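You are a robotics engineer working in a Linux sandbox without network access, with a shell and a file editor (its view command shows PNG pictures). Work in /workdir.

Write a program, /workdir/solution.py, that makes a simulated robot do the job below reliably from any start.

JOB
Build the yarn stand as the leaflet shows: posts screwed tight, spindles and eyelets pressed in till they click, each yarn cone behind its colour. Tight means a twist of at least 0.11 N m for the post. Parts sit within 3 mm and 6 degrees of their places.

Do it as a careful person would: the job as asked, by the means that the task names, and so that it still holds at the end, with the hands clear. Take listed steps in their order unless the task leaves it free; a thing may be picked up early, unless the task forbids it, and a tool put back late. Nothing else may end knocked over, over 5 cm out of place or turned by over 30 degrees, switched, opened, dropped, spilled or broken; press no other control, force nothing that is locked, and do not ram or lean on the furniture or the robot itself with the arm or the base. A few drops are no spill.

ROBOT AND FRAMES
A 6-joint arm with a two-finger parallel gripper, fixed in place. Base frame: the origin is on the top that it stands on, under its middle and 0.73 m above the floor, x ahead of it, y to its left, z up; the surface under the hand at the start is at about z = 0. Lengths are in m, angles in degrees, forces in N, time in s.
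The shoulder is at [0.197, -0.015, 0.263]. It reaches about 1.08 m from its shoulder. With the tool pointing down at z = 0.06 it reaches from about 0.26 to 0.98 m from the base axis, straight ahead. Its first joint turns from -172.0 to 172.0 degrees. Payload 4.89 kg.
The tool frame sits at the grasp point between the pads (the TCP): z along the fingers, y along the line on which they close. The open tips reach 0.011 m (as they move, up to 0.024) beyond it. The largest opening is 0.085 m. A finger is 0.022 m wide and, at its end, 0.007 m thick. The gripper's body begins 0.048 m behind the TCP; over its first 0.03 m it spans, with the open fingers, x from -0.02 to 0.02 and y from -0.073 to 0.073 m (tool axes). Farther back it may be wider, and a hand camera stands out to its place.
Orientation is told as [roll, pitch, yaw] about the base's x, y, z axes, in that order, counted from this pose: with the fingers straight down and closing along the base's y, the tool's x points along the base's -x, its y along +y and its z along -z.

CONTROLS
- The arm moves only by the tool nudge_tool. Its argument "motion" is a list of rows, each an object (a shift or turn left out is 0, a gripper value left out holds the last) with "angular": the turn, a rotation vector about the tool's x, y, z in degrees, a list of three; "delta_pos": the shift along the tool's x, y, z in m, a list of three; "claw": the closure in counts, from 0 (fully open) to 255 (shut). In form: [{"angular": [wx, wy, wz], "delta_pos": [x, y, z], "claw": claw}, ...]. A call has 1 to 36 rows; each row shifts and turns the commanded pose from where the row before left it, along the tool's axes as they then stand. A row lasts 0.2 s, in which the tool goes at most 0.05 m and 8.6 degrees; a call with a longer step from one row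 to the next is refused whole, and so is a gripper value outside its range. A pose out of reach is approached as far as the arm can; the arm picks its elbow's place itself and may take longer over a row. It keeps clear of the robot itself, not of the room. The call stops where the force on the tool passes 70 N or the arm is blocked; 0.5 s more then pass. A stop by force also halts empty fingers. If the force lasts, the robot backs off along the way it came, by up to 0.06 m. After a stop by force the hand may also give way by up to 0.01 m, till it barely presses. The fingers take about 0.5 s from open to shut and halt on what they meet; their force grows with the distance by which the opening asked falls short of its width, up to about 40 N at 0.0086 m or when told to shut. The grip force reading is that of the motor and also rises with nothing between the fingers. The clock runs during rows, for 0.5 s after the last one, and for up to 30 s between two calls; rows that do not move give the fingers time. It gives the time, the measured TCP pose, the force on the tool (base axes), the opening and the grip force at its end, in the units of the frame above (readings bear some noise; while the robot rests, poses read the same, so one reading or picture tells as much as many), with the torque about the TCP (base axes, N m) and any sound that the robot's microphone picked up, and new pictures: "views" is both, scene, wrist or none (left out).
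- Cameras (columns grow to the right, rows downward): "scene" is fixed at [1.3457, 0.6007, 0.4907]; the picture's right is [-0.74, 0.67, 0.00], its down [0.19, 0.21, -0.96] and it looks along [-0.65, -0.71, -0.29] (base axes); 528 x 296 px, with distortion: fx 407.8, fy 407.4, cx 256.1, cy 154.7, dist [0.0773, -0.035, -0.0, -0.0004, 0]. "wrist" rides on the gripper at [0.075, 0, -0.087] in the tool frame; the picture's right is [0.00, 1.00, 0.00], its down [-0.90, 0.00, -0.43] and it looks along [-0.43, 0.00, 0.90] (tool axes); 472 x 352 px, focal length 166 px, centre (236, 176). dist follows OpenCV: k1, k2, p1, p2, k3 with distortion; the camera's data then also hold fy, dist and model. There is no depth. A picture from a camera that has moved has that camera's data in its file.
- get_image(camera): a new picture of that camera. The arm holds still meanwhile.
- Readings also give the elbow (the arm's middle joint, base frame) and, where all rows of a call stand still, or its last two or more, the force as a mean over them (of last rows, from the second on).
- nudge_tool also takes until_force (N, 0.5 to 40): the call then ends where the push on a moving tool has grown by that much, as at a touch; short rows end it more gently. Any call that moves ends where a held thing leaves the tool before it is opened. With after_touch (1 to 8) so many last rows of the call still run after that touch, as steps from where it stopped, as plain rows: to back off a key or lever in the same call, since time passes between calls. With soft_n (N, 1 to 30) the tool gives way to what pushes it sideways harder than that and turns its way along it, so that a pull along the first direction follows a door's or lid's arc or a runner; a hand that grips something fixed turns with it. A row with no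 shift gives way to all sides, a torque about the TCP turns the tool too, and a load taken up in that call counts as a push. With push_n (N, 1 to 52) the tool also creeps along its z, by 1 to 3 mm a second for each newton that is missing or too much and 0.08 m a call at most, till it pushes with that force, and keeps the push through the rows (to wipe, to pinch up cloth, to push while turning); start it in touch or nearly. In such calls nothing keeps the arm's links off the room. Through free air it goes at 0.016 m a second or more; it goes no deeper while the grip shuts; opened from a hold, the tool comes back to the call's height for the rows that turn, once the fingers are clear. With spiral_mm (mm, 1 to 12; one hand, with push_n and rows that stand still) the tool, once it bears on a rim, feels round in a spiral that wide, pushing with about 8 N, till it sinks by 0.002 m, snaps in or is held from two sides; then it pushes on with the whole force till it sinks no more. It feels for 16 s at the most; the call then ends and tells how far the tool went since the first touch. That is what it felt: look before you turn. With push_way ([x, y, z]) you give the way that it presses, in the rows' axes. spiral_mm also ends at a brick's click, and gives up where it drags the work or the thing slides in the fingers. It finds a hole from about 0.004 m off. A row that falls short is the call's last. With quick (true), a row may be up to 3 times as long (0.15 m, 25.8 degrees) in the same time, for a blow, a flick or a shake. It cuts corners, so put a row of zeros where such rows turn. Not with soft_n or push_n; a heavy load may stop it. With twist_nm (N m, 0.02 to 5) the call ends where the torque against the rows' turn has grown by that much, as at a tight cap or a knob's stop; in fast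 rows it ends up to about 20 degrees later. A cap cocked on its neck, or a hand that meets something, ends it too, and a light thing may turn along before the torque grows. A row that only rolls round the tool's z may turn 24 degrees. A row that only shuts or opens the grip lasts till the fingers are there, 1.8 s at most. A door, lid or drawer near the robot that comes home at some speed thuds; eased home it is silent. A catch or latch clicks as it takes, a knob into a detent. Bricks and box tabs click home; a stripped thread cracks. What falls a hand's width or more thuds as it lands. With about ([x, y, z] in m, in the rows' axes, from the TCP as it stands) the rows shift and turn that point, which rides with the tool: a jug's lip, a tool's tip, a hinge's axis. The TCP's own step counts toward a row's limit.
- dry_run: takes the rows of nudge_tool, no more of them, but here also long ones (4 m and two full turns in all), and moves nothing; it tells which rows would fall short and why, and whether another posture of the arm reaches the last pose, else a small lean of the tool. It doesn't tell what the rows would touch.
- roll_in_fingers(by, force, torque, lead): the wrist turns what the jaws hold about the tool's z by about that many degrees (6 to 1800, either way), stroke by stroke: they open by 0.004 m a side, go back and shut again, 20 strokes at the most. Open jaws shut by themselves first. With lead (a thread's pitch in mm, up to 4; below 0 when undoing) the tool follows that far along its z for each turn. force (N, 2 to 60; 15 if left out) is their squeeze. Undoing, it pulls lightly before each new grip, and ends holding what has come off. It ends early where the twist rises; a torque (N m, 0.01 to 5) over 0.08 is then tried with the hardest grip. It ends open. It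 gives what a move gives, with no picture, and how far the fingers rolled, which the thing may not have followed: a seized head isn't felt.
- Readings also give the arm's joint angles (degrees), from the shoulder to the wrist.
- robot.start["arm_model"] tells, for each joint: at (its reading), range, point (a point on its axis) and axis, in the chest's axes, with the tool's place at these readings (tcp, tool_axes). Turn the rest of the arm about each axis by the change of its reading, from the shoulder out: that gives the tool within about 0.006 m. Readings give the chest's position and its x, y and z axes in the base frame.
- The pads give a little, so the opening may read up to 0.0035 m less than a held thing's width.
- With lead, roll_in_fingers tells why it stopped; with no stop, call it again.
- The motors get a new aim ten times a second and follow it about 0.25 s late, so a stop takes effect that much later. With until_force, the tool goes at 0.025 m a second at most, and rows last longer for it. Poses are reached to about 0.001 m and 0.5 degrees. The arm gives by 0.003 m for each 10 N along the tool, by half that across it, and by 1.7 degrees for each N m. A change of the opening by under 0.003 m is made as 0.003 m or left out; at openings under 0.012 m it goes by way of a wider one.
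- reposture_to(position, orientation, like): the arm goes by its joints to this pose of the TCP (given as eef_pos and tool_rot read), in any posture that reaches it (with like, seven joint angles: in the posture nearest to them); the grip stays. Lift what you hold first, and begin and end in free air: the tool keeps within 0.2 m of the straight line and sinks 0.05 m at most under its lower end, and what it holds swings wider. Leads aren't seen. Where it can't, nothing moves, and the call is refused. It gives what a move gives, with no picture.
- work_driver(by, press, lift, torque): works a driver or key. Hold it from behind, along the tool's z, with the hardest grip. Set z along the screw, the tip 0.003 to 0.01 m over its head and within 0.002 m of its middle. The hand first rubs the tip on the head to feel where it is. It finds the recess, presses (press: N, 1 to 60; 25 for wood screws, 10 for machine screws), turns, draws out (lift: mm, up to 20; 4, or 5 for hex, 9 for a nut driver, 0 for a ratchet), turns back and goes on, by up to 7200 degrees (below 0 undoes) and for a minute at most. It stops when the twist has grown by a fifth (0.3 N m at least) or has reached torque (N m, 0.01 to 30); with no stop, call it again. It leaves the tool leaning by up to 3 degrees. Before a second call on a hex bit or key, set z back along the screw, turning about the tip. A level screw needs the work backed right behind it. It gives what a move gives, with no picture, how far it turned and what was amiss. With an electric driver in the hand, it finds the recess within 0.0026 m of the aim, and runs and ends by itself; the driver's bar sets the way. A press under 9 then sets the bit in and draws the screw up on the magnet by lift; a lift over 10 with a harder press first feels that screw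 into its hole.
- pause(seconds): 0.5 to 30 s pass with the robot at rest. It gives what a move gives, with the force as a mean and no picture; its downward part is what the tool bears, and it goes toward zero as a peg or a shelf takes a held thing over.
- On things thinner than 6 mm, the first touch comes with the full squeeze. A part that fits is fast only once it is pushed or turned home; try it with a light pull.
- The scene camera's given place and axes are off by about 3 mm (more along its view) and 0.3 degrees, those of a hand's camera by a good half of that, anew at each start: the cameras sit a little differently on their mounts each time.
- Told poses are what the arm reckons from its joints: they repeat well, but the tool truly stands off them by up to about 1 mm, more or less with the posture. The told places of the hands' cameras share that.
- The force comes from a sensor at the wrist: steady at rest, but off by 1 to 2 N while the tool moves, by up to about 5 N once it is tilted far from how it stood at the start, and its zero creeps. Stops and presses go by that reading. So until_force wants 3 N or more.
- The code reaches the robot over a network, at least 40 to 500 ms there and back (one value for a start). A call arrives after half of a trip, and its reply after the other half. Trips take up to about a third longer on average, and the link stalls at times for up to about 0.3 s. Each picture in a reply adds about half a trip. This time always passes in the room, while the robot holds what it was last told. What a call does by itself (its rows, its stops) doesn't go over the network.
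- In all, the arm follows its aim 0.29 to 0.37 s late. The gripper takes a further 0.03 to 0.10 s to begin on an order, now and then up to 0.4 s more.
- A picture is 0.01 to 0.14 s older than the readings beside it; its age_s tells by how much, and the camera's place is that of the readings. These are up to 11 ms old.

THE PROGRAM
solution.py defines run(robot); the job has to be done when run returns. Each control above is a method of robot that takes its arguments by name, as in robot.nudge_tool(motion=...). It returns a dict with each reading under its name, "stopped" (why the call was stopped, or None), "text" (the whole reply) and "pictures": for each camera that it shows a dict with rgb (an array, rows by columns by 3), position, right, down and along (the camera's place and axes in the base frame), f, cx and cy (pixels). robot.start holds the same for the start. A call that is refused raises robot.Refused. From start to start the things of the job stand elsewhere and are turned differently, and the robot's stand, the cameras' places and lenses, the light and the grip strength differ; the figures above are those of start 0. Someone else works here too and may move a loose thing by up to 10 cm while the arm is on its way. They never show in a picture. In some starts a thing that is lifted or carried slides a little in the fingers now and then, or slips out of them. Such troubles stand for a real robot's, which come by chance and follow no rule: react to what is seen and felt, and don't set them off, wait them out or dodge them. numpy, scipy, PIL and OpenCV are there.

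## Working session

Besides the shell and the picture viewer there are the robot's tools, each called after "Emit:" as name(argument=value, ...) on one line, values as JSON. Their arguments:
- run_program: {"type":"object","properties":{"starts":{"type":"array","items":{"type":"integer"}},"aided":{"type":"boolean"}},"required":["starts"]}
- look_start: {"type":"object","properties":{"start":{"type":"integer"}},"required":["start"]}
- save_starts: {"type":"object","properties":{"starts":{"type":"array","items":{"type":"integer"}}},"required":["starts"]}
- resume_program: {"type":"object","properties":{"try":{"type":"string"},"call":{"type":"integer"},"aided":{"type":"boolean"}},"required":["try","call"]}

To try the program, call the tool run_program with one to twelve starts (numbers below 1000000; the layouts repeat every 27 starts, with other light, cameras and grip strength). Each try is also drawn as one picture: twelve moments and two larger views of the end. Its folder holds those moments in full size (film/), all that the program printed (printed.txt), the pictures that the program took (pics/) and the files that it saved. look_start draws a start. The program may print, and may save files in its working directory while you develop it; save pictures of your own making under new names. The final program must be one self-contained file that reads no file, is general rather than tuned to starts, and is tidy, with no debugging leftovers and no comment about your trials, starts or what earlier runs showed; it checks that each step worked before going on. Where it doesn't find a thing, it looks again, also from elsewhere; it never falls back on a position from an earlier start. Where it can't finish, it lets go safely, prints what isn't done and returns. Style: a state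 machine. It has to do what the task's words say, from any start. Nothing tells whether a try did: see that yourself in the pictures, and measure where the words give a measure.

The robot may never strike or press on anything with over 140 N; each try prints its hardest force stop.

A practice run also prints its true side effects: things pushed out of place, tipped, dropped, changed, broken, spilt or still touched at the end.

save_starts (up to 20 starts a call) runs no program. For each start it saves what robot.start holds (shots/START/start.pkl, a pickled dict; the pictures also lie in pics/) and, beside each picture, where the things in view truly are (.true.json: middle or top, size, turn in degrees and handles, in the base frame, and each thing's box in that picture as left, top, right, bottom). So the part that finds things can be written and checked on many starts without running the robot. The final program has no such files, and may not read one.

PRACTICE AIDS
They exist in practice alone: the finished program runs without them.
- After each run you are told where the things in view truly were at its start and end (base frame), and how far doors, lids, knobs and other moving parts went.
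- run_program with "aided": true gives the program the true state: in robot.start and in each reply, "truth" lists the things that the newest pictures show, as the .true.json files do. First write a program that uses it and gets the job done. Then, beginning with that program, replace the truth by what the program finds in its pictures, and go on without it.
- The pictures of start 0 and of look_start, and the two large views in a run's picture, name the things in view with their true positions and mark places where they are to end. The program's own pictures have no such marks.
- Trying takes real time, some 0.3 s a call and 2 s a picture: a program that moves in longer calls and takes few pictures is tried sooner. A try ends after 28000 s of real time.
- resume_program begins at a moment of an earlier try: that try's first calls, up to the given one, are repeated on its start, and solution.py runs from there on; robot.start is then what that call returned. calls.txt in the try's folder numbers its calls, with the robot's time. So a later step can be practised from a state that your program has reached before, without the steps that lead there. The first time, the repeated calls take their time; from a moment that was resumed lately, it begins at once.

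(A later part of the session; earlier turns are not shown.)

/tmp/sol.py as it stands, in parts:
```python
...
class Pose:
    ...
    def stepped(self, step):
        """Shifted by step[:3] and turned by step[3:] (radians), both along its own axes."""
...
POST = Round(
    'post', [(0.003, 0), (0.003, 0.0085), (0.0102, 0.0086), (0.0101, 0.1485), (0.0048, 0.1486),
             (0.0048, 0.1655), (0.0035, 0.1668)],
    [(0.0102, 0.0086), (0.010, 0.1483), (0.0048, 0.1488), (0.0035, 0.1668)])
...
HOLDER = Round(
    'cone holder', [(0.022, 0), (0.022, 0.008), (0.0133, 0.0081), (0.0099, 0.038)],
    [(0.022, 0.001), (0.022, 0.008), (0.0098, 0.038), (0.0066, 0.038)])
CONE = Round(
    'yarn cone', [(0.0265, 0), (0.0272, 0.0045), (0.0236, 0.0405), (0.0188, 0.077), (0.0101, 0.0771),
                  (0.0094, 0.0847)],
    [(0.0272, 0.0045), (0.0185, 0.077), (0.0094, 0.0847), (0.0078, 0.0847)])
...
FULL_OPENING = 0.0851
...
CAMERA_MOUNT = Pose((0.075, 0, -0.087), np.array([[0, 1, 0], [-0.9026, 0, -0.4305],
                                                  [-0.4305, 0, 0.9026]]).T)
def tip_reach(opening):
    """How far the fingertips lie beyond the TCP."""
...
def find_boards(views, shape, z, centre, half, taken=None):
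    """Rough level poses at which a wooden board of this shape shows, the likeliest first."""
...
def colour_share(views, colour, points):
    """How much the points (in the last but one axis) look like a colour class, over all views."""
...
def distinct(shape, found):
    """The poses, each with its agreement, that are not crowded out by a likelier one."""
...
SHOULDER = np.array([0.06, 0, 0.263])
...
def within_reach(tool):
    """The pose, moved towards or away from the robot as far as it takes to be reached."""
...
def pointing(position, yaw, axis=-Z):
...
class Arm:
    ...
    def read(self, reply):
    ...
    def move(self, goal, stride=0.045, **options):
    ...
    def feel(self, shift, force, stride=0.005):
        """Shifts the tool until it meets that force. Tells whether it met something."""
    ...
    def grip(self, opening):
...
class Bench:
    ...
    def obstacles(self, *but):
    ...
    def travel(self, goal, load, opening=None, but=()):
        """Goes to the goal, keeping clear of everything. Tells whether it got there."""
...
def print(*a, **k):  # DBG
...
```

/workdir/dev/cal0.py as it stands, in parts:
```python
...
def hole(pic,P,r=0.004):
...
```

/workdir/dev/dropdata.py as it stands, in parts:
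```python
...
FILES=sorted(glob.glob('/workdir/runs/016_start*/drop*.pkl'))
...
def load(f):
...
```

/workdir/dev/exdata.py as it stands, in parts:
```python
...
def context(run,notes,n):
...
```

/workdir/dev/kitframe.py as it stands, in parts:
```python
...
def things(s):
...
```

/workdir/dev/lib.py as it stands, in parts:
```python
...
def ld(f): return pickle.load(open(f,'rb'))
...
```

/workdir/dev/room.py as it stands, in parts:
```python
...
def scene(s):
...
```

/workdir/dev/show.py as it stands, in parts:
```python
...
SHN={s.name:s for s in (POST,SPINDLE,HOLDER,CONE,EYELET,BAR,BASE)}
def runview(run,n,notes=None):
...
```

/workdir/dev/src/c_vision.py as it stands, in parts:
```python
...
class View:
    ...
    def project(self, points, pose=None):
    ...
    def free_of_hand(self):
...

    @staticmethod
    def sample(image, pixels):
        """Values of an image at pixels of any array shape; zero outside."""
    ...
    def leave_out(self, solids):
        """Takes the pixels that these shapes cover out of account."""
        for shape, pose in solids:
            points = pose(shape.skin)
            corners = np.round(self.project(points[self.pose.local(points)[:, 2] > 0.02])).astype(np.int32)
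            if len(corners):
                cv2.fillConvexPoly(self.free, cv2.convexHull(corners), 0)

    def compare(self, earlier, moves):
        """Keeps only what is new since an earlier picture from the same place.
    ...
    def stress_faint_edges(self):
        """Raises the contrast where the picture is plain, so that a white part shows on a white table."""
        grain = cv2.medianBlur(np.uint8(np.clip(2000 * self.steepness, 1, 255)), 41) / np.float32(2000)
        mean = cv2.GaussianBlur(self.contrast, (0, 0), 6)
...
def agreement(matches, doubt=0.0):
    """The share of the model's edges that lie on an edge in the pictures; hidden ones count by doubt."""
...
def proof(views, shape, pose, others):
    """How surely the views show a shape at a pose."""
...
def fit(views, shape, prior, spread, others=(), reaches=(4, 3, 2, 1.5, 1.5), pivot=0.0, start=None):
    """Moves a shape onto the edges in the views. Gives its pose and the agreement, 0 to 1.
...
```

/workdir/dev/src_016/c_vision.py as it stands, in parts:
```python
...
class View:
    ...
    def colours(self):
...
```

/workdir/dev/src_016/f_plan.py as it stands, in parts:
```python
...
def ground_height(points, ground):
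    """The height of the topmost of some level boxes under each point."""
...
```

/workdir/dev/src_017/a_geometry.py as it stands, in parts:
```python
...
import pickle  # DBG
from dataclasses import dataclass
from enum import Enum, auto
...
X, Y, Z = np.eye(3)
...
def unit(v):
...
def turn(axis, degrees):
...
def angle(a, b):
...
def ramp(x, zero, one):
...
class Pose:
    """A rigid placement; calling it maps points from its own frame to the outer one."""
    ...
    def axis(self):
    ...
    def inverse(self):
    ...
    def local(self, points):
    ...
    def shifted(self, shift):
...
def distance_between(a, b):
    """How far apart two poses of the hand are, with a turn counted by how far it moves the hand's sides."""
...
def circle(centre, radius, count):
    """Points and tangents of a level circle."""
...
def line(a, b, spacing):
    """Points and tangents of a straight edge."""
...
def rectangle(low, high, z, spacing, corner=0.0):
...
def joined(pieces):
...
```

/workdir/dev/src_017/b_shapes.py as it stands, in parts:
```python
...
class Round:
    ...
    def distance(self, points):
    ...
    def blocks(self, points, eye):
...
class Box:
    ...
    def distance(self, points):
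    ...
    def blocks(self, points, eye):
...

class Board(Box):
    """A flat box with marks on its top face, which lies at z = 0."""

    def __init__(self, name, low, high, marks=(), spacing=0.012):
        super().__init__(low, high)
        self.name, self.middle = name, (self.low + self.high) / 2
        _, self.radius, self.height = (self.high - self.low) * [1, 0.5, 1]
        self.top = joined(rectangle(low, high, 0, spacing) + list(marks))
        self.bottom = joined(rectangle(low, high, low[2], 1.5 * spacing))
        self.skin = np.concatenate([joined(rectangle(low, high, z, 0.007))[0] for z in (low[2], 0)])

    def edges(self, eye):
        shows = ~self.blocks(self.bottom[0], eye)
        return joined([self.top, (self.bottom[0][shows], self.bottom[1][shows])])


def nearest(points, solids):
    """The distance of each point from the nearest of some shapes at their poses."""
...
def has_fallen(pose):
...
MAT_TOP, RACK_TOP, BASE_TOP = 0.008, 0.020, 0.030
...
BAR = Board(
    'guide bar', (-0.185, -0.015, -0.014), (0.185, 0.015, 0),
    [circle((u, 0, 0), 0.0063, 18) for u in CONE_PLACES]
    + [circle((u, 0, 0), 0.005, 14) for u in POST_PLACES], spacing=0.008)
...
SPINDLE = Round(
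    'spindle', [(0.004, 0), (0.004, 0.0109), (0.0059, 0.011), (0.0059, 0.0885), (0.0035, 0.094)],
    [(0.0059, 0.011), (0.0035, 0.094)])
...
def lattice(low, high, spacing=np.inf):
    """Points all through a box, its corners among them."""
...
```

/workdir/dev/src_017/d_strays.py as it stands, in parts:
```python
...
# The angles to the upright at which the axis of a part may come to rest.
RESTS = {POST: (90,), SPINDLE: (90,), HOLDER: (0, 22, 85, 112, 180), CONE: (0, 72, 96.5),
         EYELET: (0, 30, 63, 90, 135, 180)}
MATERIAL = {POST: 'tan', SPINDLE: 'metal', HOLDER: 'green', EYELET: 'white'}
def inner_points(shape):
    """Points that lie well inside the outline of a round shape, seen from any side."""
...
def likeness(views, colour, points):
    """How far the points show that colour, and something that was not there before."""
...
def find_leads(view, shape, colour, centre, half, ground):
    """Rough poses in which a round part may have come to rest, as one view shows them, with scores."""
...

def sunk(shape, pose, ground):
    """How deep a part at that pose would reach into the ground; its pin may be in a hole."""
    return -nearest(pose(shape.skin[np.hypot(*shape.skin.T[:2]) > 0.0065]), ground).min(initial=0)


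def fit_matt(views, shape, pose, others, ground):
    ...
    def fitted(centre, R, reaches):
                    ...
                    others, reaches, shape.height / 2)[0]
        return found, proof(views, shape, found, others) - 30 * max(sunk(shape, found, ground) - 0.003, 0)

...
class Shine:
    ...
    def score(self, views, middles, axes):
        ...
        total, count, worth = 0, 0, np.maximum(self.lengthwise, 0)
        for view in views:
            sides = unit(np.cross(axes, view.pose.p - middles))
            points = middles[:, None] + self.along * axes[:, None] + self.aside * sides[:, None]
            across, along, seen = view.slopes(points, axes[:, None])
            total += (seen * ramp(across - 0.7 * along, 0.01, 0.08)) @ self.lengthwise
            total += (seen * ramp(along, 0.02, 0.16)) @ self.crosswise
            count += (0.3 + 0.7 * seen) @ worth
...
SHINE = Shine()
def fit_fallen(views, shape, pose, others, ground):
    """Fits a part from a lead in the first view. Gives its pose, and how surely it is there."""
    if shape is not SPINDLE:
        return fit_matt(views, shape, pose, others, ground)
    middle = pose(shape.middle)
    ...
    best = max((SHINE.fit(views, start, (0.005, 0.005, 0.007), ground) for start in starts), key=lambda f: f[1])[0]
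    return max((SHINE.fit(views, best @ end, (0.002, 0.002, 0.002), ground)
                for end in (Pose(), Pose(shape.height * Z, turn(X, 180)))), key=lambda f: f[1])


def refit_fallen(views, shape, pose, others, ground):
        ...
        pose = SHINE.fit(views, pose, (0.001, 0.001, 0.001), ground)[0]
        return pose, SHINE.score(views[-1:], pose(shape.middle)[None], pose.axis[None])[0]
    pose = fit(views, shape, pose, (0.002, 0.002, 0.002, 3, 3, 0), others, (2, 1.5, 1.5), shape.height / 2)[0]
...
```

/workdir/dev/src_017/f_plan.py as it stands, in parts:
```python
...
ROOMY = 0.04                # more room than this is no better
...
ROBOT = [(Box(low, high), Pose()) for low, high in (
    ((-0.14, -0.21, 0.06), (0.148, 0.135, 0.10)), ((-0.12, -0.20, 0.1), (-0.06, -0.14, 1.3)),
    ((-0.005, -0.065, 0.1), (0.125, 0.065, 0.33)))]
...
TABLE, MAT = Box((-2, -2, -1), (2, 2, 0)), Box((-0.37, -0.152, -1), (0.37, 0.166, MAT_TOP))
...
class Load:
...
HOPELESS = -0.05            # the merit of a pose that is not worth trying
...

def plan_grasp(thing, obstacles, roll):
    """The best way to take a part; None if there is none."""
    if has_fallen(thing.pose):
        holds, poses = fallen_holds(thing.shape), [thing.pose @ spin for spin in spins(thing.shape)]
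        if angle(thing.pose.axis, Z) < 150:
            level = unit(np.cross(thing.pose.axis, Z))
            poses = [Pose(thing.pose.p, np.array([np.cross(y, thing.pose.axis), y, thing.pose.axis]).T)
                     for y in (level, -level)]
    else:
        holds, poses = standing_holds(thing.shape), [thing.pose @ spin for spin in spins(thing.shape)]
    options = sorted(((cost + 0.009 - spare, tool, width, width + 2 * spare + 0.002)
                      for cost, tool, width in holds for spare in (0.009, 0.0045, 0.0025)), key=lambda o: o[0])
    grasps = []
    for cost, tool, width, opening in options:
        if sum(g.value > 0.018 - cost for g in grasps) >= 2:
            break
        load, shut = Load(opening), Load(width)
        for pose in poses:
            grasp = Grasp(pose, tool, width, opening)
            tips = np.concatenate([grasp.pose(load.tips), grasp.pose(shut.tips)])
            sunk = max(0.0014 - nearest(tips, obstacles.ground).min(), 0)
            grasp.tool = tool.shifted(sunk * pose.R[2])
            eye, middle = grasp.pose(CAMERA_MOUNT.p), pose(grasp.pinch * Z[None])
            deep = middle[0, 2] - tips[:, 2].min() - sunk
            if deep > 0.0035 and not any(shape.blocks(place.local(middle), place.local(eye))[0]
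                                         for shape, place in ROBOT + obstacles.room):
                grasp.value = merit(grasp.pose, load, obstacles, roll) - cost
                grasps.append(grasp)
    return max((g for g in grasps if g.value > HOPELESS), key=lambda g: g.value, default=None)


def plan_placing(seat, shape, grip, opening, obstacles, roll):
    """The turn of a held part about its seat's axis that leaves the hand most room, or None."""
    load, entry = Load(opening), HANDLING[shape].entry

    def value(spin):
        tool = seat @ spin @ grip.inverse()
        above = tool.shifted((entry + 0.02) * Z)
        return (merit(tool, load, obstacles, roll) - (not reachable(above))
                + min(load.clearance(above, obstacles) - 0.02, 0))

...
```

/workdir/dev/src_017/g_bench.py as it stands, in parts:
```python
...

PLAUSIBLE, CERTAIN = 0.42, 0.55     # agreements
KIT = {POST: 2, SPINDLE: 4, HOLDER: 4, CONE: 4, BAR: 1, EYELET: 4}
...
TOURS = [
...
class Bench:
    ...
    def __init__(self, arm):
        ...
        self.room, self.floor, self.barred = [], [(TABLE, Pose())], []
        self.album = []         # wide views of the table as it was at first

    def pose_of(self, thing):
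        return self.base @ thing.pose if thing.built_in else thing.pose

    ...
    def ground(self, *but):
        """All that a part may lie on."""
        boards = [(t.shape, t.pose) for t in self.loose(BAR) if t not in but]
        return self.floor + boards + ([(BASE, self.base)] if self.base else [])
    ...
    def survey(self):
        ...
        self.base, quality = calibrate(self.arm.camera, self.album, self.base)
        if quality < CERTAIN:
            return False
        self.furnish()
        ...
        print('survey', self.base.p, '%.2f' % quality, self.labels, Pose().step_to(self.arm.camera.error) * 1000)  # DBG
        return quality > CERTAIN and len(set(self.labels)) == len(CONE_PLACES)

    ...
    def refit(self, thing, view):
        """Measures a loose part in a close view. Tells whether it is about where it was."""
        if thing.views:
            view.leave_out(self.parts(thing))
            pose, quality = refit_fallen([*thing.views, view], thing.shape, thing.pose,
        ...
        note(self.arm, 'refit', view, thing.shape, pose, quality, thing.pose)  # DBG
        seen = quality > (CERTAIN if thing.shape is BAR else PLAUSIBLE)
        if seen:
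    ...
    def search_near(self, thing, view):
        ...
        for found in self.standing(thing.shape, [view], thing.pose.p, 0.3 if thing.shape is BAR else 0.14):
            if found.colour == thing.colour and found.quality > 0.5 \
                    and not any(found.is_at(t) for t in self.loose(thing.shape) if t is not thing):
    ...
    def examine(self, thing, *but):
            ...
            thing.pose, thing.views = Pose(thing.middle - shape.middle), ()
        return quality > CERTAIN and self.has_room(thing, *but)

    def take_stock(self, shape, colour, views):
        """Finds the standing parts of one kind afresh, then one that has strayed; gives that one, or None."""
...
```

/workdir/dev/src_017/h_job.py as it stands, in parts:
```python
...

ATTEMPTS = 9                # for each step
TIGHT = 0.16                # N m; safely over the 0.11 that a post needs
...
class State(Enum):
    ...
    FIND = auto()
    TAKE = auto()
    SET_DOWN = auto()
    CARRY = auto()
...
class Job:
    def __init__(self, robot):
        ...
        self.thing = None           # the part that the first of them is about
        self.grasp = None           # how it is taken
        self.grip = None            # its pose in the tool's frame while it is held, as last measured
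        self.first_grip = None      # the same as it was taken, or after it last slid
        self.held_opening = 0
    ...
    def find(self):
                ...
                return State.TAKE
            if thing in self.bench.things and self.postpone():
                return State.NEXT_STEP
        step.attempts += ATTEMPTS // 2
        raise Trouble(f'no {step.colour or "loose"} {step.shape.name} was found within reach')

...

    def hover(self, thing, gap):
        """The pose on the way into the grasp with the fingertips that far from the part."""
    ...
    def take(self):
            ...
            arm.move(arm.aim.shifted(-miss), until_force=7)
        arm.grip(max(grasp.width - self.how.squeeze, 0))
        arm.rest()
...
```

```bash
cd /workdir/dev; python dropdata.py | grep -i guide; awk '/687.1 FIND/{p=1} p' ../runs/016_start4/log.txt | grep -v route | head -24 | cut -c1-140; python - <<'E'
import json,glob
t=json.load(open(glob.glob('/workdir/shots/4/pics/*scene.true.json')[0]))
print([x for x in (t if isinstance(t,list) else t['things']) if 'bar' in x['name']])
E
```

```text
14.01  guide bar     at [ -2  24 256] old [ -6 122] ([-1, 91, 23], -178.0, 40)
2.01   guide bar     at [-12 128 134] old [-12 127] ([-11, 127, 15], 180.0, 0)
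21.01  guide bar     at [ 12  35 269] old [101 273] ([36, 103, 46], -168.0, 7)
23.01  guide bar     at [ -6 122 135] old [ -6 122] ([-6, 121, 15], 180.0, 0)
6.01   guide bar     at [ 76 119 198] old [115 179] ([114, 216, 7], 1.0, 180)
 687.1 FIND guide bar at +0 mm from the middle of the base
   grasp value 0.0222 tilt 0 op 0.050 roll 4 span 0.554
   #87 refit guide bar q 0.96 [ 0.38  0.4   0.08  0.    0.   -0.03] err [0.02 0.77 0.01]
   grasp value 0.0223 tilt 0 op 0.050 roll 4 span 0.554
   #88 refit guide bar q 0.88 [0.3  0.23 0.03 0.   0.   0.  ] err [-0.35  0.83  0.04]
 692.6 TAKE 
   #89 refit guide bar q 0.81 [-0.23  0.23  0.17 -0.    0.   -0.05] err [-0.34  1.15  0.2 ]
   grasp miss [ 0.14 -0.75 -0.71]
   gripped 0.0300 of 0.0300 49.9 [ 0.99 -0.68  1.24] [ 0.35  0.33 -0.07]
 699.0 CARRY 
   placing value 0.0238
   ! 701.8 thud stopped in row 9: the held thing left the tool; the commanded pose is now the measured one
   TROUBLE the guide bar slipped out of the fingers
 701.8 RETRY 
 701.8 FIND guide bar at +0 mm from the middle of the base
   found guide bar 0.84(0.628 -0.349) 0.66(0.578 -0.299)
   grasp value 0.0210 tilt 0 op 0.050 roll 2 span 0.553
   #94 refit guide bar q 0.87 [ 0.02  0.36 -0.06  0.    0.    0.04] err [ 0.45 -0.05  0.1 ]
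   grasp value 0.0216 tilt 0 op 0.050 roll 2 span 0.553
   #95 refit guide bar q 0.82 [-0.09  0.1  -0.46  0.   -0.   -0.02] err [ 0.44 -0.18 -0.35]
 720.6 TAKE 
   #96 refit guide bar q 0.83 [-0.14  0.   -1.59 -2.14  0.84  0.01] err [ 0.09 -0.2  -1.94]
   grasp miss [-0.3  -0.41  1.05]
   gripped 0.0300 of 0.0300 49.0 [ 1.26 -0.26  0.38] [ 0.01  0.07 -0.02]
[{'name': 'guide bar', 'centre': [0.633, -0.342, 0.015], 'size': [0.37, 0.03, 0.014], 'yaw': 133.0, 'tilt': 0, 'foot_top_z': [0.008, 0.022], 'box': [166, 175, 270, 244]}]
```

```bash
cd /workdir/dev; python - <<'E'
from sub import *
sub('c_vision.py',("255)), 41)","255)), 81)"))
# boards: marks on both faces
cut('b_shapes.py','class Board(Box):','def nearest(',
'''class Board(Box):
    """A flat box with marks on its faces; its top lies at z = 0."""

    def __init__(self, name, low, high, marks=(), spacing=0.012):
        super().__init__(low, high)
        self.name, self.middle = name, (self.low + self.high) / 2
        _, self.radius, self.height = (self.high - self.low) * [1, 0.5, 1]
        self.lines = joined(rectangle(low, high, 0, spacing) + list(marks)
                            + rectangle(low, high, low[2], 1.5 * spacing))
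        self.skin = np.concatenate([joined(rectangle(low, high, z, 0.007))[0] for z in (low[2], 0)])

    def edges(self, eye):
        shows = ~self.blocks(self.lines[0], eye)
        return self.lines[0][shows], self.lines[1][shows]


''')
sub('b_shapes.py',("marks on its faces; its top lies at z = 0","marks on its top face, which lies at z = 0"))
sub('d_strays.py',("SPINDLE: (90,)","SPINDLE: (0, 90)"),
("""def sunk(shape, pose, ground):
    \"\"\"How deep a part at that pose would reach into the ground; its pin may be in a hole.\"\"\"
    return -nearest(pose(shape.skin[np.hypot(*shape.skin.T[:2]) > 0.0065]), ground).min(initial=0)
""",'''def unrest(shape, pose, others, ground):
    """How far a part at that pose would hover, or reach into the ground other than with its pin."""
    gaps = nearest(pose(shape.skin), ground)
    sunk = -gaps[np.hypot(*shape.skin.T[:2]) > 0.0065].min(initial=0)
    return max(sunk, min(gaps.min(), nearest(pose(shape.skin), others).min()) + 0.001)
'''),
("30 * max(sunk(shape, found, ground) - 0.003, 0)","30 * max(unrest(shape, found, others, ground) - 0.003, 0)"),
('''    @staticmethod
    def hovering''','''    def proof(self, views, pose):
        """How surely the views show a spindle there: grey, and ending where a mere edge would go on."""
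        middles = pose(np.outer([0.5, -0.5, 1.5], SPINDLE.height * Z))
        here, *beyond = self.score(views, middles, np.tile(pose.axis, (3, 1)))
        grey = colour_share(views, 'metal', pose(inner_points(SPINDLE)))
        return (here - 0.4 * max(*beyond, 0)) * ramp(grey, 0.1, 0.6)

    @staticmethod
    def hovering'''),
("    if shape is not SPINDLE:\n        return fit_matt","    if shape is not SPINDLE or not has_fallen(pose):\n        return fit_matt"),
("""    return max((SHINE.fit(views, best @ end, (0.002, 0.002, 0.002), ground)
                for end in (Pose(), Pose(shape.height * Z, turn(X, 180)))), key=lambda f: f[1])
""","""    best = max((SHINE.fit(views, best @ end, (0.002, 0.002, 0.002), ground)
                for end in (Pose(), Pose(shape.height * Z, turn(X, 180)))), key=lambda f: f[1])[0]
    return best, SHINE.proof(views, best)
"""),
("return pose, SHINE.score(views[-1:], pose(shape.middle)[None], pose.axis[None])[0]","return pose, SHINE.proof(views[-1:], pose)"),
)
s=open('src/d_strays.py').read()
s+='''

def find_leaning_bar(views, centre, others):
    """Poses in which the bar may lie on or against other things, each with its agreement."""
    for view in views:
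        view.colours['wood'] = view.colours['wood'] * view.colours['new']
    ends = np.outer([-1, 1], BAR.high[0] * X)
    rises = lattice((-0.025, -0.025, 0), (0.125, 0.125, 0), 0.011)[::2, :2, None]
    along = np.linspace(-0.18, 0.18, 25)[:, None] + np.arange(-0.08, 0.081, 0.008)[:, None, None]
    lines = []
    for view in views:
        for lead in find_boards([view], BAR, BASE_TOP, centre, 0.6)[:1]:
            rays = view.pose.p - lead(ends)
            a, b = (lead(ends) + rises * rays / rays[:, 2:]).transpose(1, 0, 2)[..., None, None, :]
            points = ((a + b) / 2 + along * unit(b - a)).reshape(-1, 25, 3)
            shares = colour_share(views, 'wood', points)
            lines.append((shares.max(), points[np.argmax(shares)]))
    found = []
    for _, points in sorted(lines, key=lambda line: -line[0])[:3]:
        way = unit(points[-1] - points[0])
        side = unit(np.cross(Z, way))
        for roll in range(-80, 81, 20):
            pose = Pose(points[12], np.array([way, side, np.cross(way, side)]).T @ turn(X, roll)) @ Pose(-BAR.middle)
            found.append(fit(views, BAR, pose, (0.015, 0.005, 0.008, 10, 3, 2), others, (6, 4, 3, 2, 1.5), -0.007))
    return found
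'''
open('src/d_strays.py','w').write(s)

sub('g_bench.py',
("PLAUSIBLE, CERTAIN = 0.42, 0.55     # agreements","PLAUSIBLE, LIKELY, CERTAIN = 0.42, 0.5, 0.62    # agreements"),
("        self.album = []         # wide views of the table as it was at first\n",
 "        self.album = []         # wide views of the table as it was at first\n        self.first_base = None  # the base's pose in them\n        self.examined = []      # places at which a lost part was looked for\n"),
("boards = [(t.shape, t.pose) for t in self.loose(BAR) if t not in but]","boards = [(shape, pose) for shape, pose in self.parts(*but) if shape is BAR]"),
("        if quality < CERTAIN:\n            return False","        if quality < 0.55:\n            return False"),
("return quality > CERTAIN and len(set(self.labels))","self.first_base = self.base\n        return quality > 0.55 and len(set(self.labels))"),
("        if thing.views:\n            view.leave_out(self.parts(thing))","        view.stress_faint_edges()\n        if thing.views:\n            view.leave_out(self.parts(thing))"),
("seen = quality > (CERTAIN if thing.shape is BAR else PLAUSIBLE)","seen = quality > (0.55 if thing.shape is BAR else PLAUSIBLE)"),
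("found.quality > 0.5 ","found.quality > LIKELY "),
("        for view in views:\n            view.leave_out(self.parts(thing, *but))\n        for view in views:\n            leads = find_leads(view, shape, thing.colour or MATERIAL[shape], middle, 0.02 + 0.2 * shape.height, ground)",
 "        for view in views:\n            view.stress_faint_edges()\n            view.leave_out(self.parts(thing, *but))\n        for view in views:\n            leads = find_leads(view, shape, thing.colour or MATERIAL[shape], middle,\n                               0.02 + 0.2 * shape.height, ground)"),
("return quality > CERTAIN and self.has_room(thing, *but)","return quality > LIKELY and self.has_room(thing, *but)"),
)
sub('c_vision.py',('''        """Takes the pixels that these shapes cover out of account."""
        for shape, pose in solids:''','''        """Takes the pixels that these parts cover out of account; not the bar, as parts may lie on it."""
        for shape, pose in solids:'''),("            if len(corners):\n","            if len(corners) and shape is not BAR:\n"))
cut('g_bench.py','    def take_stock(',None,
'''    def take_stock(self, shape, colour, views, earlier=()):
        """Finds the standing parts of one kind afresh, then one that has strayed; gives that one, or None."""
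        known = self.loose(shape)
        self.search(shape, views)
        new = [t for t in self.loose(shape) if not any(t.is_at(old) for old in known)]
        for thing in new:
            if thing.colour == colour and thing.quality > (0.75 if shape is BAR else CERTAIN):
                return thing
        for view, old in zip(views, earlier):
            view.compare(old, [Pose(), self.first_base @ self.base.inverse()])
        if shape is BAR:
            found = find_leaning_bar(views, self.base.p, self.screens(*self.loose(BAR)))
            bars = self.loose(BAR) + [Thing(BAR, pose, '', quality) for pose, quality in found if quality > LIKELY]
            print('   leaning', ' '.join('%.2f' % q for _, q in found))  # DBG
            self.things = [t for t in self.things if t.shape is not BAR] + sorted(bars, key=lambda t: t.quality)[-1:]
            return None
        for pose in self.leads(shape, colour, views, new):
            stray = Thing(shape, pose, colour)
            self.examined.append(stray.middle)
            if self.examine(stray, *new):
                self.things = [t for t in self.things if t not in new] + [stray]
                room = KIT[shape] - sum(t.shape is shape for t in self.things)
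                self.things += [t for t in new if self.has_room(t)][:max(room, 0)]
                return stray
        return next(iter(new), None)

    def leads(self, shape, colour, views, unsure):
        """The likeliest poses of a part that has strayed; places that were examined before count less."""
        material = colour or MATERIAL[shape]
        leads = [(t.pose, 0.5 * t.quality) for t in unsure if t.colour == colour and 0 in RESTS[shape]]
        for view in views:
            view.leave_out(self.parts(*unsure))
        for view in views:
            leads += [(pose, score * likeness(views, material, pose(inner_points(shape))))
                      for pose, score in find_leads(view, shape, material, self.base.p, 0.6, self.ground())]
        leads = distinct(shape, [
            (pose, score / 2 ** sum(shape.distance(pose.local(place)) < 0.008 for place in self.examined))
            for pose, score in leads if self.has_room(Thing(shape, pose), *unsure)])
        print('   leads', ' '.join('%.2f(%.3f %.3f)' % (q, *p(shape.middle)[:2]) for p, q in leads[:6]))  # DBG
        return [pose for pose, score in leads[:4] if score > 0.04]

    def prospects(self, shape, colour, first, lost):
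        """Loose parts of one kind: the known ones, then those that ever wider searches bring up."""
        for search in range(0 if lost else -1, len(TOURS)):
            if search == 0:
                first = self.take_stock(shape, colour, [self.look_from(v.tool) for v in self.album], self.album)
            elif search > 0:
                first = self.take_stock(shape, colour, self.tour(TOURS[search]))
            yield from sorted((t for t in self.loose(shape) if t.colour == colour), key=lambda t: (
                t is not first, t.quality < 0.55, np.linalg.norm(t.pose.p - self.base.p)))
''')
E
grep -n "CERTAIN\|\.top\b\|\.bottom\b" src/*.py; sed -n '/^def box_blocks/,/^def /p;/^def rectangle/,/^def /p;/^def ramp/,/^def /p' src/a_geometry.py
```

```text
src/g_bench.py:5:PLAUSIBLE, LIKELY, CERTAIN = 0.42, 0.5, 0.62    # agreements
src/g_bench.py:272:            if thing.colour == colour and thing.quality > (0.75 if shape is BAR else CERTAIN):
def ramp(x, zero, one):
    return np.clip((x - zero) / (one - zero), 0, 1)


class Pose:
    """A rigid placement; calling it maps points from its own frame to the outer one."""

    def __init__(self, p=(0, 0, 0), R=np.eye(3)):
        self.p, self.R = np.array(p, float), np.array(R, float)

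    def __call__(self, points):
        return np.asarray(points, float) @ self.R.T + self.p

    def __matmul__(self, other):
        return Pose(self(other.p), self.R @ other.R)

    @property
    def axis(self):
        return self.R[:, 2]

    def inverse(self):
        return Pose(-self.p @ self.R, self.R.T)

    def local(self, points):
        return (np.asarray(points, float) - self.p) @ self.R

    def shifted(self, shift):
        return Pose(self.p + shift, self.R)

    def stepped(self, step):
        """Shifted by step[:3] and turned by step[3:] (radians), both along its own axes."""
        return self @ Pose(step[:3], Rotation.from_rotvec(step[3:]).as_matrix())

    def step_to(self, other):
        return np.r_[self.local(other.p), Rotation.from_matrix(self.R.T @ other.R).as_rotvec()]


def distance_between(a, b):
def box_blocks(points, eye, low, high):
    """Which points an axis-aligned box hides from the eye."""
    way = eye - points
    way = np.where(np.abs(way) < 1e-9, 1e-9, way)
    a, b = (np.asarray(low) - points) / way, (np.asarray(high) - points) / way
    enter, leave = np.minimum(a, b).max(axis=-1), np.maximum(a, b).min(axis=-1)
    return (enter < leave) & (leave > 0.004) & (enter < 1)


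def circle(centre, radius, count):
def rectangle(low, high, z, spacing, corner=0.0):
    (x0, y0), (x1, y1) = low[:2], high[:2]
    return ([line((x0 + corner, y, z), (x1 - corner, y, z), spacing) for y in (y0, y1)]
            + [line((x, y0 + corner, z), (x, y1 - corner, z), spacing) for x in (x0, x1)])


def joined(pieces):
```

```bash
cd /workdir/dev; head -22 src/a_geometry.py; python - <<'E'
from sub import *
cut('f_plan.py','def plan_grasp(','def plan_placing(',
'''def plan_grasp(thing, obstacles, roll):
    """The best way to take a part; None if there is none."""
    holds = (fallen_holds if has_fallen(thing.pose) else standing_holds)(thing.shape)
    poses = [(0, thing.pose @ spin) for spin in spins(thing.shape)]
    if has_fallen(thing.pose) and angle(thing.pose.axis, Z) < 150:
        level = unit(np.cross(thing.pose.axis, Z))
        level = Pose(thing.pose.p, np.array([np.cross(level, thing.pose.axis), level, thing.pose.axis]).T)
        poses = [(abs(slant), level @ Pose(R=turn(Z, half + slant)))
                 for half in (0, 180) for slant in (0, 14, -14, 28, -28)]
    options = sorted(((cost + 0.009 - spare, tool, width, width + 2 * spare + 0.002)
                      for cost, tool, width in holds for spare in (0.009, 0.0045, 0.0025)), key=lambda o: o[0])
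    grasps = []
    for cost, tool, width, opening in options:
        if sum(g.value > 0.018 - cost for g in grasps) >= 2:
            break
        load, shut = Load(opening), Load(width)
        for slant, pose in poses:
            grasp = Grasp(pose, tool, width, opening)
            tips = np.concatenate([grasp.pose(load.tips), grasp.pose(shut.tips)])
            sunk = max(0.0014 - nearest(tips, obstacles.ground).min(), 0)
            grasp.tool = tool.shifted(sunk * pose.R[2])
            eye, middle = grasp.pose(CAMERA_MOUNT.p), pose(grasp.pinch * Z[None])
            deep = middle[0, 2] - tips[:, 2].min() - sunk
            seen = not any(shape.blocks(place.local(middle), place.local(eye))[0]
                           for shape, place in ROBOT + obstacles.room)
            if deep > 0.0035 and seen and (sunk < 0.002 or not slant):
                grasp.value = merit(grasp.pose, load, obstacles, roll) - cost - 0.0004 * slant
                grasps.append(grasp)
    return max((g for g in grasps if g.value > HOPELESS), key=lambda g: g.value, default=None)


def shoving_ways(thing, obstacles):
    """Level shifts along which a part could slide into the open, each with its worth, the best first."""
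    skin, kit = thing.pose(thing.shape.skin), obstacles.ground[0][1]

    def room(shift):
        return min(thing.shape.distance(thing.pose.local(obstacles.points - shift)).min(),
                   nearest(skin + shift, ROBOT + obstacles.room).min(), ROOMY)

    ways = []
    for heading, length in product(range(0, 360, 15), (0.025, 0.05)):
        shift = turn(Z, heading) @ (length * X)
        steps = np.outer([0.25, 0.5, 0.75, 1], shift)
        climb = (ground_height(skin + steps[:, None], obstacles.ground) - skin[:, 2]).max()
        if climb < 0.004 and min(map(room, steps)) > min(room(0) - 0.002, 0.003):
            end = thing.middle + shift
            ways.append((room(shift) - 0.3 * max(np.linalg.norm((end - SHOULDER)[:2]) - 0.75, 0)
                         - 0.2 * MAT.distance(kit.local(end) * [1, 1, 0]), shift))
    return sorted(ways, key=lambda way: -way[0])


def plan_shove(thing, obstacles, roll):
    """A pose of the shut fingers beside a part and a shift that pushes it into the open; or None."""
    skin, load, options = thing.pose(thing.shape.skin), Load(0), []
    with_part = replace(obstacles, points=np.concatenate([obstacles.points, skin]))
    axes = [-Z] + [turn(Z, heading) @ turn(Y, 25) @ -Z for heading in range(0, 360, 60)]
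    for worth, shift in shoving_ways(thing, obstacles):
        if sum(option[0] > worth for option in options) > 3:
            break
        way, heading = unit(shift), np.degrees(np.arctan2(shift[1], shift[0]))
        side = np.cross(Z, way)
        for aside in (0, 0.07, -0.07, 0.14, -0.14) if thing.shape is BAR else (0,):
            start = thing.middle + aside * side
            lane = skin[np.abs((skin - start) @ side) < 0.016]
            if not len(lane):
                continue
            start += way * (((lane - start) @ way).min() - 0.016)
            stroke = shift + 0.006 * way
            trodden = start + np.outer([0, 0.5, 1], stroke)[:, None] + circle(0, 0.014, 8)[0]
            start[2] = max(ground_height(trodden, obstacles.ground).max() + 0.003, lane[:, 2].min())
            for axis, yaw in product(axes, range(0, 360, 90)) if start[2] < lane[:, 2].max() - 0.004 else ():
                tool = pointing(start - (tip_reach(0) + 0.01 * (1 + axis[2]) ** 0.5) * axis, heading + yaw, axis)
                value = merit(tool, load, with_part, roll)
                if value > -0.01:
                    value = min(value, *(merit(tool.shifted(t * stroke), load, obstacles, roll) for t in (0.5, 1)))
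                if value > -0.01:
                    options.append((worth + value - 0.05 * abs(aside) - 0.02 * (1 + axis[2]), tool, stroke))
    return max(options, key=lambda option: option[0])[1:] if options else None


''')
sub('a_geometry.py',("from dataclasses import dataclass","from dataclasses import dataclass, replace"))
sub('h_job.py',("ATTEMPTS = 9 ","ATTEMPTS = 14"),
("    TAKE = auto()\n","    SHOVE = auto()\n    TAKE = auto()\n"),
("        self.grasp = None           # how it is taken\n","        self.grasp = None           # how it is taken\n        self.push = None            # or else how it is shoved: the tool's pose and its shift\n"),
("""            if thing in self.bench.things and self.postpone():
                return State.NEXT_STEP
        step.attempts += ATTEMPTS // 2
""","""            if thing not in self.bench.things:
                continue
            if self.postpone():
                return State.NEXT_STEP
            if has_fallen(thing.pose) or thing.shape in (HOLDER, CONE, BAR):
                self.thing, self.push = thing, plan_shove(thing, self.bench.obstacles(thing), self.arm.roll)
                if self.push:
                    return State.SHOVE
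        step.attempts += 3
"""),
("""    def hover(self, thing, gap):""",'''    def shove(self):
        """Pushes a part that can't be taken where it is into the open, to be found anew."""
        arm, (tool, shift) = self.arm, self.push
        back = -0.04 * tool.axis
        print('   shove', tool.p, tool.axis, shift)  # DBG
        if self.bench.travel(tool.shifted(back), Load(0), 0):
            if arm.feel(-back, 5) and distance_between(arm.pose, tool) > 0.005:
                self.bench.barred.append(tool)
            else:
                arm.feel(shift, 6)
            print('   shoved', (arm.pose.p - tool.p) * 1000, arm.force)  # DBG
            arm.move(within_reach(arm.aim.shifted(back - 0.004 * unit(shift))), stride=0.015)
        self.lost = self.thing.middle
        raise Trouble(f'the {self.thing.shape.name} is hemmed in')

    def hover(self, thing, gap):'''),
("arm.grip(max(grasp.width - self.how.squeeze, 0))","arm.grip(max(grasp.width - self.how.squeeze - 0.002 * has_fallen(thing.pose), 0))"),
)
E
cat t_fplan.py
```

```text
"""Builds the yarn stand: posts, spindles, cone holders, yarn cones, guide bar, eyelets.

Every part is found with the hand camera by fitting a model of its shape to the edges in the
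pictures. A state machine takes the parts through find, grasp, carry, fit and check, in the
order of the leaflet. Lengths are in m, angles in degrees, forces in N.
"""
import heapq
import pickle  # DBG
from dataclasses import dataclass
from enum import Enum, auto
from functools import cached_property, lru_cache
from itertools import product

import cv2
import numpy as np
from scipy.spatial.distance import cdist
from scipy.spatial.transform import Rotation

X, Y, Z = np.eye(3)


# ---------------------------------------------------------------- geometry
from dropdata import *
import os
from multiprocessing import Pool
def one(f):
    n=f.split('start')[1].replace('/drop','.')[:-4]
    if not os.path.exists('/tmp/fit_%s.pkl'%n) or (sys.argv[1:] and n not in sys.argv): return
    d,shape,views,b=load(f); p,R,q=ld('/tmp/fit_%s.pkl'%n)
    th=Thing(shape,Pose(p,R),d['colour'])
    if q<.55 or not has_fallen(th.pose): return
    t=time.time(); b.things=[x for x in b.things if x.shape is not POST or shape is POST]; ob=b.obstacles(); g=plan_grasp(th,ob,0); out='%s %s lean %3.0f '%(n.ljust(6),shape.name[:9].ljust(9),angle(th.pose.axis,Z))
    if g is None: return print(out+'NO GRASP',flush=True)
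    out+='val %.3f toollean %2.0f rel %3.0f pinch %.3f w %.3f op %.3f room %.3f'%(g.value,angle(g.pose.axis,-Z),np.degrees(np.arctan2(-g.tool.axis[0],-g.tool.axis[2])),g.pinch,g.width,g.opening,Load(g.opening).clearance(g.pose,ob))
    grip=g.tool.inverse()
    if HANDLING[shape].standing or not g.can_stand:
        pose=plan_setting_down(th,grip,g.opening,ob,0)
        out+=' -> '+('NONE' if pose is None else 'lean %.0f toollean %.0f'%(angle(pose.axis,Z),angle((pose@g.tool).axis,-Z)))
    else:
        for u in (POST_PLACES if shape is POST else CONE_PLACES):
            seat=b.base@Pose((u,0,HANDLING[shape].seat)); sp=plan_placing(seat,shape,grip,g.opening,ob,0)
            out+=' '+('NONE' if sp is None else '%.3f'%Load(g.opening).clearance(seat@sp@g.tool,ob))
    print(out,'%.0fs'%(time.time()-t),flush=True)
with Pool(2) as P: P.map(one,FILES,1)
```

```bash
cd /workdir/dev; cat > t_wide.py <<'E'
from exdata import *
from multiprocessing import Pool
def views_of(run,notes,ns):
    vs=[runview(run,n,notes)[0] for n in ns]
    for v in vs: v.camera=vs[-1].camera; v.opening=FULL_OPENING; v.free=v.free_of_hand()
    return vs
def one(a):
    run,n0,sh,col=a; run='/workdir/runs/'+run; notes=ld(run+'/notes.pkl'); N=notes['notes']; shape=SHN[sh]
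    a0=[x for x in N if x[1]=='spot base' and x[5]>0.48][0][0]
    fs=sorted(glob.glob(run+'/pics/*_wrist.json'),key=lambda f:int(f.split('/')[-1].split('_')[0]))
    P=np.array([json.load(open(f))['position'] for f in fs])
    n=next(k for k in range(n0,len(P)-5) if np.abs(P[k:k+5]-P[a0:a0+5]).max()<0.01)
    cal=[x for x in N if x[0]>9][0][7]
    album=views_of(run,notes,range(a0,a0+5)); views=views_of(run,notes,range(n,n+5))
    for v in album+views: v.camera=views[0].camera
    views[0].camera.error=Pose().stepped(cal)
    b=context(run,notes,n); b.first_base=context(run,notes,0).base
    b.things=[Thing(SHN[x[2]],b.base.inverse()@Pose(x[3],x[4]),built_in=True) for x in N if x[1]=='check' and x[0]<n and x[5]>0.45]
    b.things=[t for i,t in enumerate(b.things) if not any(t.is_at(o) for o in b.things[i+1:])]
    for s in KIT: b.search(s,views)
    b.things=[t for t in b.things if t.built_in or t.quality>0.55]
    t=time.time()
    for v,o in zip(views,album): v.compare(o,[Pose(),b.first_base@b.base.inverse()])
    import io,contextlib
    lib_print=sol.print; out=[]; sol.print=lambda *a,**k: out.append(' '.join(map(str,a)))
    L=b.leads(shape,col,views,[]); sol.print=lib_print
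    print(run[-10:],n,sh,'%.0fs'%(time.time()-t),out[-1],[int(angle(p.axis,Z)) for p in L],flush=True)
    return np.hstack([np.uint8(np.dstack([np.clip(v.steepness*1500,0,255),v.colours['new']*120,v.rgb[...,1]*0.3+60*(1-v.free)])) for v in views[1:4]])
if __name__=='__main__':
    A=[x.split(':') for x in sys.argv[1:]]; A=[(r,int(n),{'s':'spindle','e':'eyelet','h':'cone holder','c':'yarn cone','p':'post'}[s],c[0] if c else '') for r,n,s,*c in A]
    with Pool(2) as P: ims=P.map(one,A,1)
    cv2.imwrite('v.png',np.vstack(ims[:4]))
E
python t_wide.py 017_start8:27:s 017_start23:45:e 017_start12:30:e 017_start12:69:e 017_start23:29:e 017_start10:11:s 017_start10:126:s 017_start8:11:s 017_start15:60:h
```

```text
17_start23 45 eyelet 13s    leads 0.54(0.701 -0.064) 0.25(0.221 -0.354) 0.17(0.357 -0.410) 0.16(0.485 -0.430) 0.14(0.667 -0.068) 0.12(0.459 -0.410) [89, 62, 0, 62]
017_start8 27 spindle 11s    leads 0.20(0.315 -0.257) 0.09(0.589 -0.487) 0.09(0.347 -0.303) 0.09(0.401 -0.487) 0.07(0.325 -0.305) 0.07(0.351 -0.311) [89, 89, 89, 89]
17_start12 31 eyelet 15s    leads 0.57(0.592 -0.074) 0.37(0.290 -0.360) 0.35(0.592 -0.060) 0.33(0.756 -0.446) 0.32(0.738 -0.442) 0.26(0.360 -0.362) [29, 89, 63, 89]
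17_start12 71 eyelet 16s    leads 0.61(0.590 -0.073) 0.47(0.610 -0.139) 0.42(0.566 -0.287) 0.39(0.338 -0.373) 0.39(0.634 -0.453) 0.36(0.734 -0.443) [29, 29, 89, 62]
17_start10 11 spindle 9s    leads 0.70(0.492 -0.315) 0.07(0.276 -0.309) 0.06(0.304 -0.303) 0.05(0.306 -0.317) [89, 89, 89, 89]
17_start23 31 eyelet 17s    leads 0.59(0.607 -0.140) 0.40(0.583 -0.138) 0.37(0.689 -0.208) 0.31(0.199 -0.358) 0.19(0.483 -0.432) 0.14(0.775 -0.354) [180, 29, 62, 63]
17_start10 126 spindle 13s    leads 0.55(0.220 -0.243) 0.54(0.232 -0.243) 0.45(0.270 -0.137) 0.41(0.234 -0.277) 0.36(0.256 -0.133) 0.27(0.286 -0.143) [89, 89, 0, 0]
017_start8 11 spindle 11s    leads 0.69(0.531 -0.321) 0.08(0.327 -0.267) 0.02(0.343 -0.337) [89, 89]
17_start15 66 cone holder 3s    leads 0.66(0.704 -0.357) 0.10(0.725 -0.327) [112, 21]
```

View /workdir/dev/v.png

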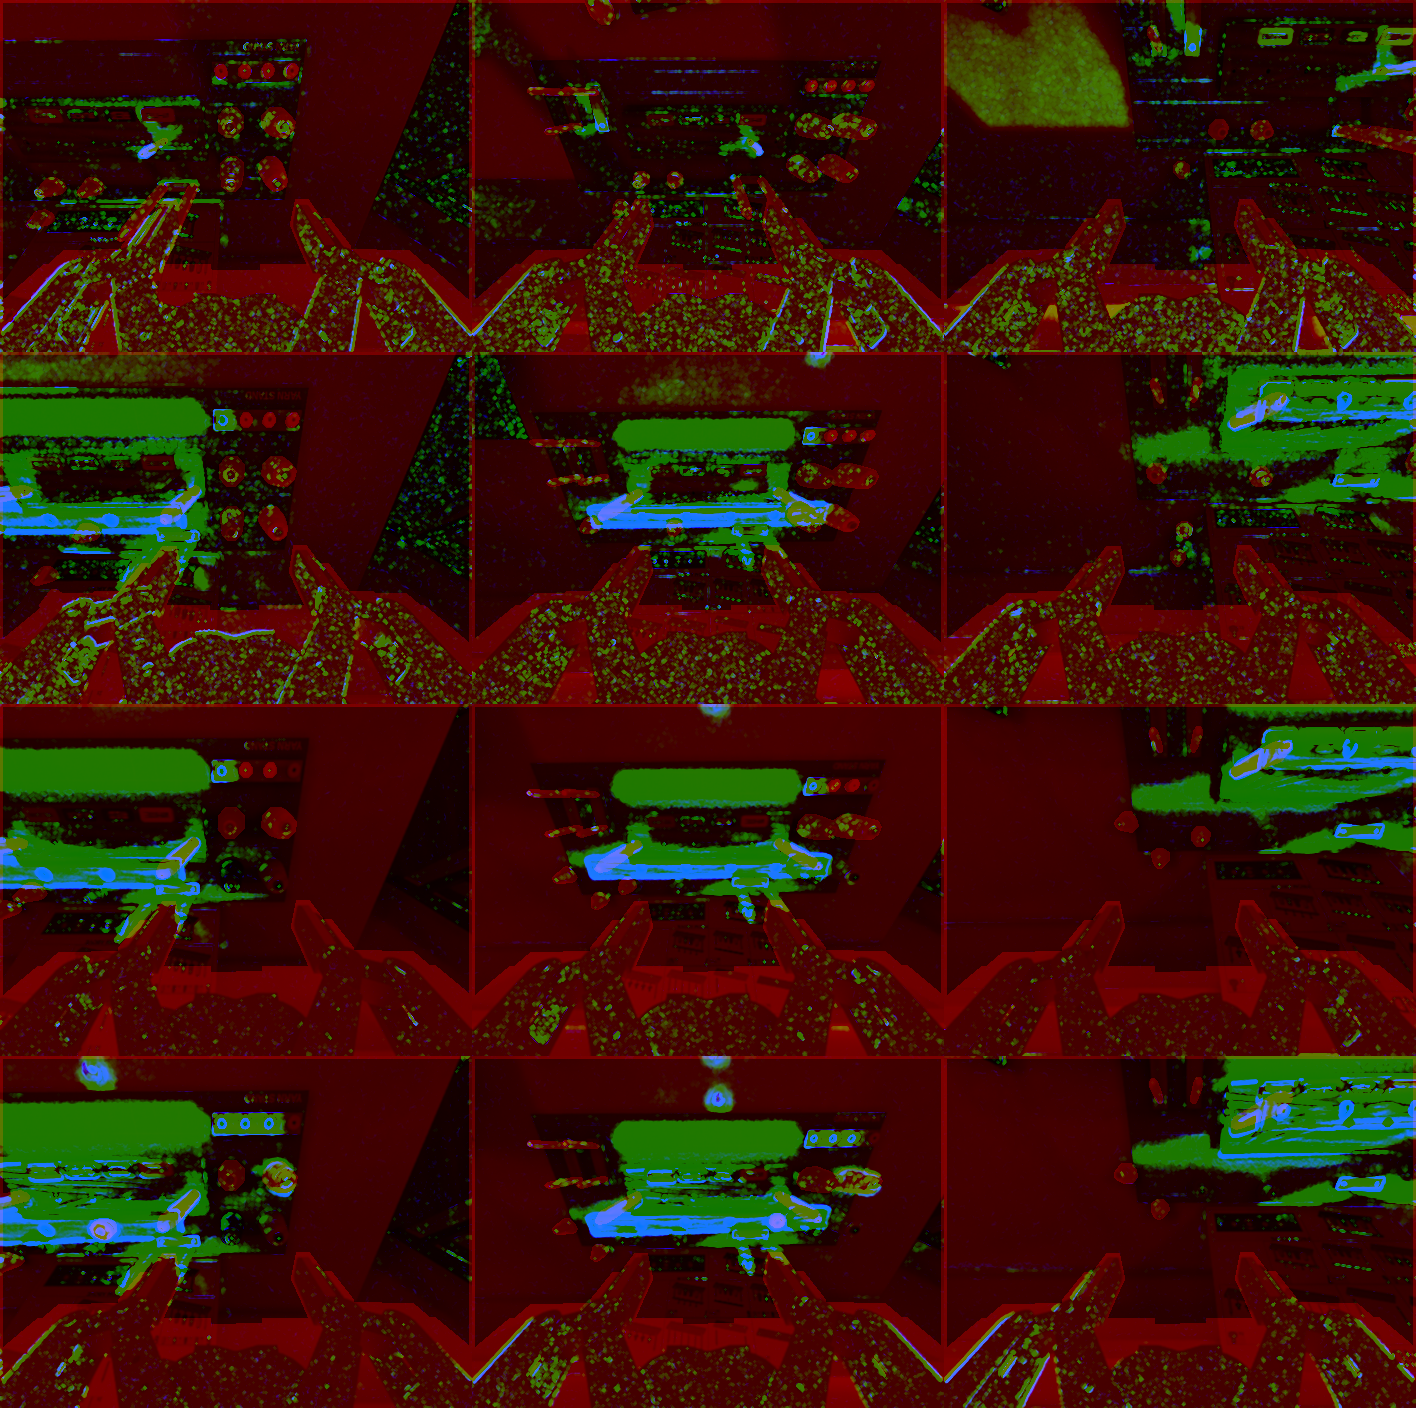

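```bash
cd /workdir/dev; cat > t_cov.py <<'E'
from t_wide import *
ims=[]
for r in ('8','23','1','15'):
    run='/workdir/runs/017_start'+r; notes=ld(run+'/notes.pkl'); N=notes['notes']
    a0=[x for x in N if x[1]=='spot base' and x[5]>0.48][0][0]
    vs=views_of(run,notes,range(a0,a0+5)); b=context(run,notes,0); kit=b.floor[0][1]
    u,v=np.meshgrid(np.arange(-0.8,0.8,0.002),np.arange(0.6,-0.4,-0.002)); g=kit(np.dstack([u,v,0*u+0.005]))
    tot=0;cnt=0
    for w in vs:
        px=w.project(g); s=w.sample(w.free,px)*(w.pose.local(g)[...,2]>0.02); wt=s/np.linalg.norm(g-w.pose.p,axis=-1)**6
        tot=tot+w.sample(w.rgb,px)*wt[...,None]; cnt=cnt+wt
        ims.append(s) if 0 else None
    n=sum(w.sample(w.free,w.project(g))>0.5 for w in vs)
    im=np.clip(tot/(cnt[...,None]+1e-6),0,255)*np.where((n<=1)[...,None],[1,0.6,0.6],1)
    far=np.abs(np.linalg.norm(g[...,:2],axis=-1)-0.98)<0.002; im[far]=(0,0,255)
    ims.append(np.uint8(im[...,::-1]))
cv2.imwrite('v.png',np.vstack([np.hstack(ims[:2]),np.hstack(ims[2:])]))
E
python t_cov.py; cat > t_shove.py <<'E'
from dropdata import *
import os
from multiprocessing import Pool
def one(f):
    n=f.split('start')[1].replace('/drop','.')[:-4]
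    if not os.path.exists('/tmp/fit_%s.pkl'%n) or (sys.argv[1:] and n not in sys.argv): return
    d,shape,views,b=load(f); p,R,q=ld('/tmp/fit_%s.pkl'%n)
    th=Thing(shape,Pose(p,R),d['colour'])
    if q<.55 or not has_fallen(th.pose) or shape in (SPINDLE,POST): return
    t=time.time(); b.things=[x for x in b.things if x.shape is not POST or shape is POST]; ob=b.obstacles(); g=plan_grasp(th,ob,0); out='%s %s lean %3.0f '%(n.ljust(6),shape.name[:9].ljust(9),angle(th.pose.axis,Z))
    out+='NO GRASP' if g is None else 'val %.3f slant %.0f'%(g.value,90-angle(g.pose.R[:,1],Z)); out+=' %.0fs'%(time.time()-t); t=time.time()
    s=plan_shove(th,ob,0); kit=b.floor[0][1]
    out+=' at %s '%np.round(kit.local(th.middle)*1000)+('NO SHOVE' if s is None else 'lean %.0f shift %s'%(angle(s[0].axis,-Z),np.round(s[1]@kit.R*1000)))
    print(out,'%.0fs'%(time.time()-t),flush=True)
with Pool(2) as P: P.map(one,FILES,1)
E
python t_shove.py
```

```text
10.06  yarn cone lean  96 val 0.020 slant 0 0s at [259.  59.  30.] lean 25 shift [ 8. 30. -0.] 0s
10.04  cone hold lean 112 val -0.007 slant 0 0s at [-182.  186.   16.] lean 25 shift [-56.  -0.   0.] 0s
10.08  yarn cone lean  95 val 0.014 slant 14 0s at [49. 38. 51.] lean 0 shift [ 16. -27.  -0.] 0s
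14.05  cone hold lean 112 val -0.001 slant -0 0s at [-287.  196.   16.] lean 25 shift [-54. -15.  -0.] 0s
2.06   yarn cone lean  85 val 0.022 slant 0 0s at [261.  95.  39.] lean 25 shift [ -8. -30.   0.] 0s
14.08  yarn cone lean  68 val -0.035 slant 0 1s at [203.  20.  47.] lean 25 shift [  8. -30.   0.] 0s
21.08  yarn cone lean  78 val 0.012 slant -14 0s at [208.  73.  41.] lean 25 shift [48. 28.  0.] 0s
21.09  yarn cone lean  95 val -0.045 slant 0 1s at [274.  -0.  30.] NO SHOVE 0s
2.14   eyelet    lean 179 val -0.010 slant -1 5s at [18. 53. 39.] lean 0 shift [-28. -49.   0.] 0s
23.15  eyelet    lean  64 val 0.004 slant 0 0s at [196.  95.  18.] lean 25 shift [30. -8. -0.] 0s
23.14  eyelet    lean 179 val -0.022 slant -1 7s at [296.  66.  17.] lean 25 shift [-30.  -8.   0.] 1s
6.07   yarn cone lean  95 val -0.006 slant 0 0s at [179. -84.  30.] lean 0 shift [ 22. -22.  -0.] 0s
6.08   yarn cone lean  95 val -0.009 slant -0 1s at [253.  67.  29.] lean 25 shift [  0. -31.  -0.] 0s
6.14   eyelet    lean  92 val 0.002 slant 0 0s at [112.  45.  42.] lean 25 shift [-40. -40.  -0.] 0s
23.16  eyelet    lean 178 val -0.021 slant 1 8s at [122.  84.  17.] lean 0 shift [31. -0. -0.] 0s
```

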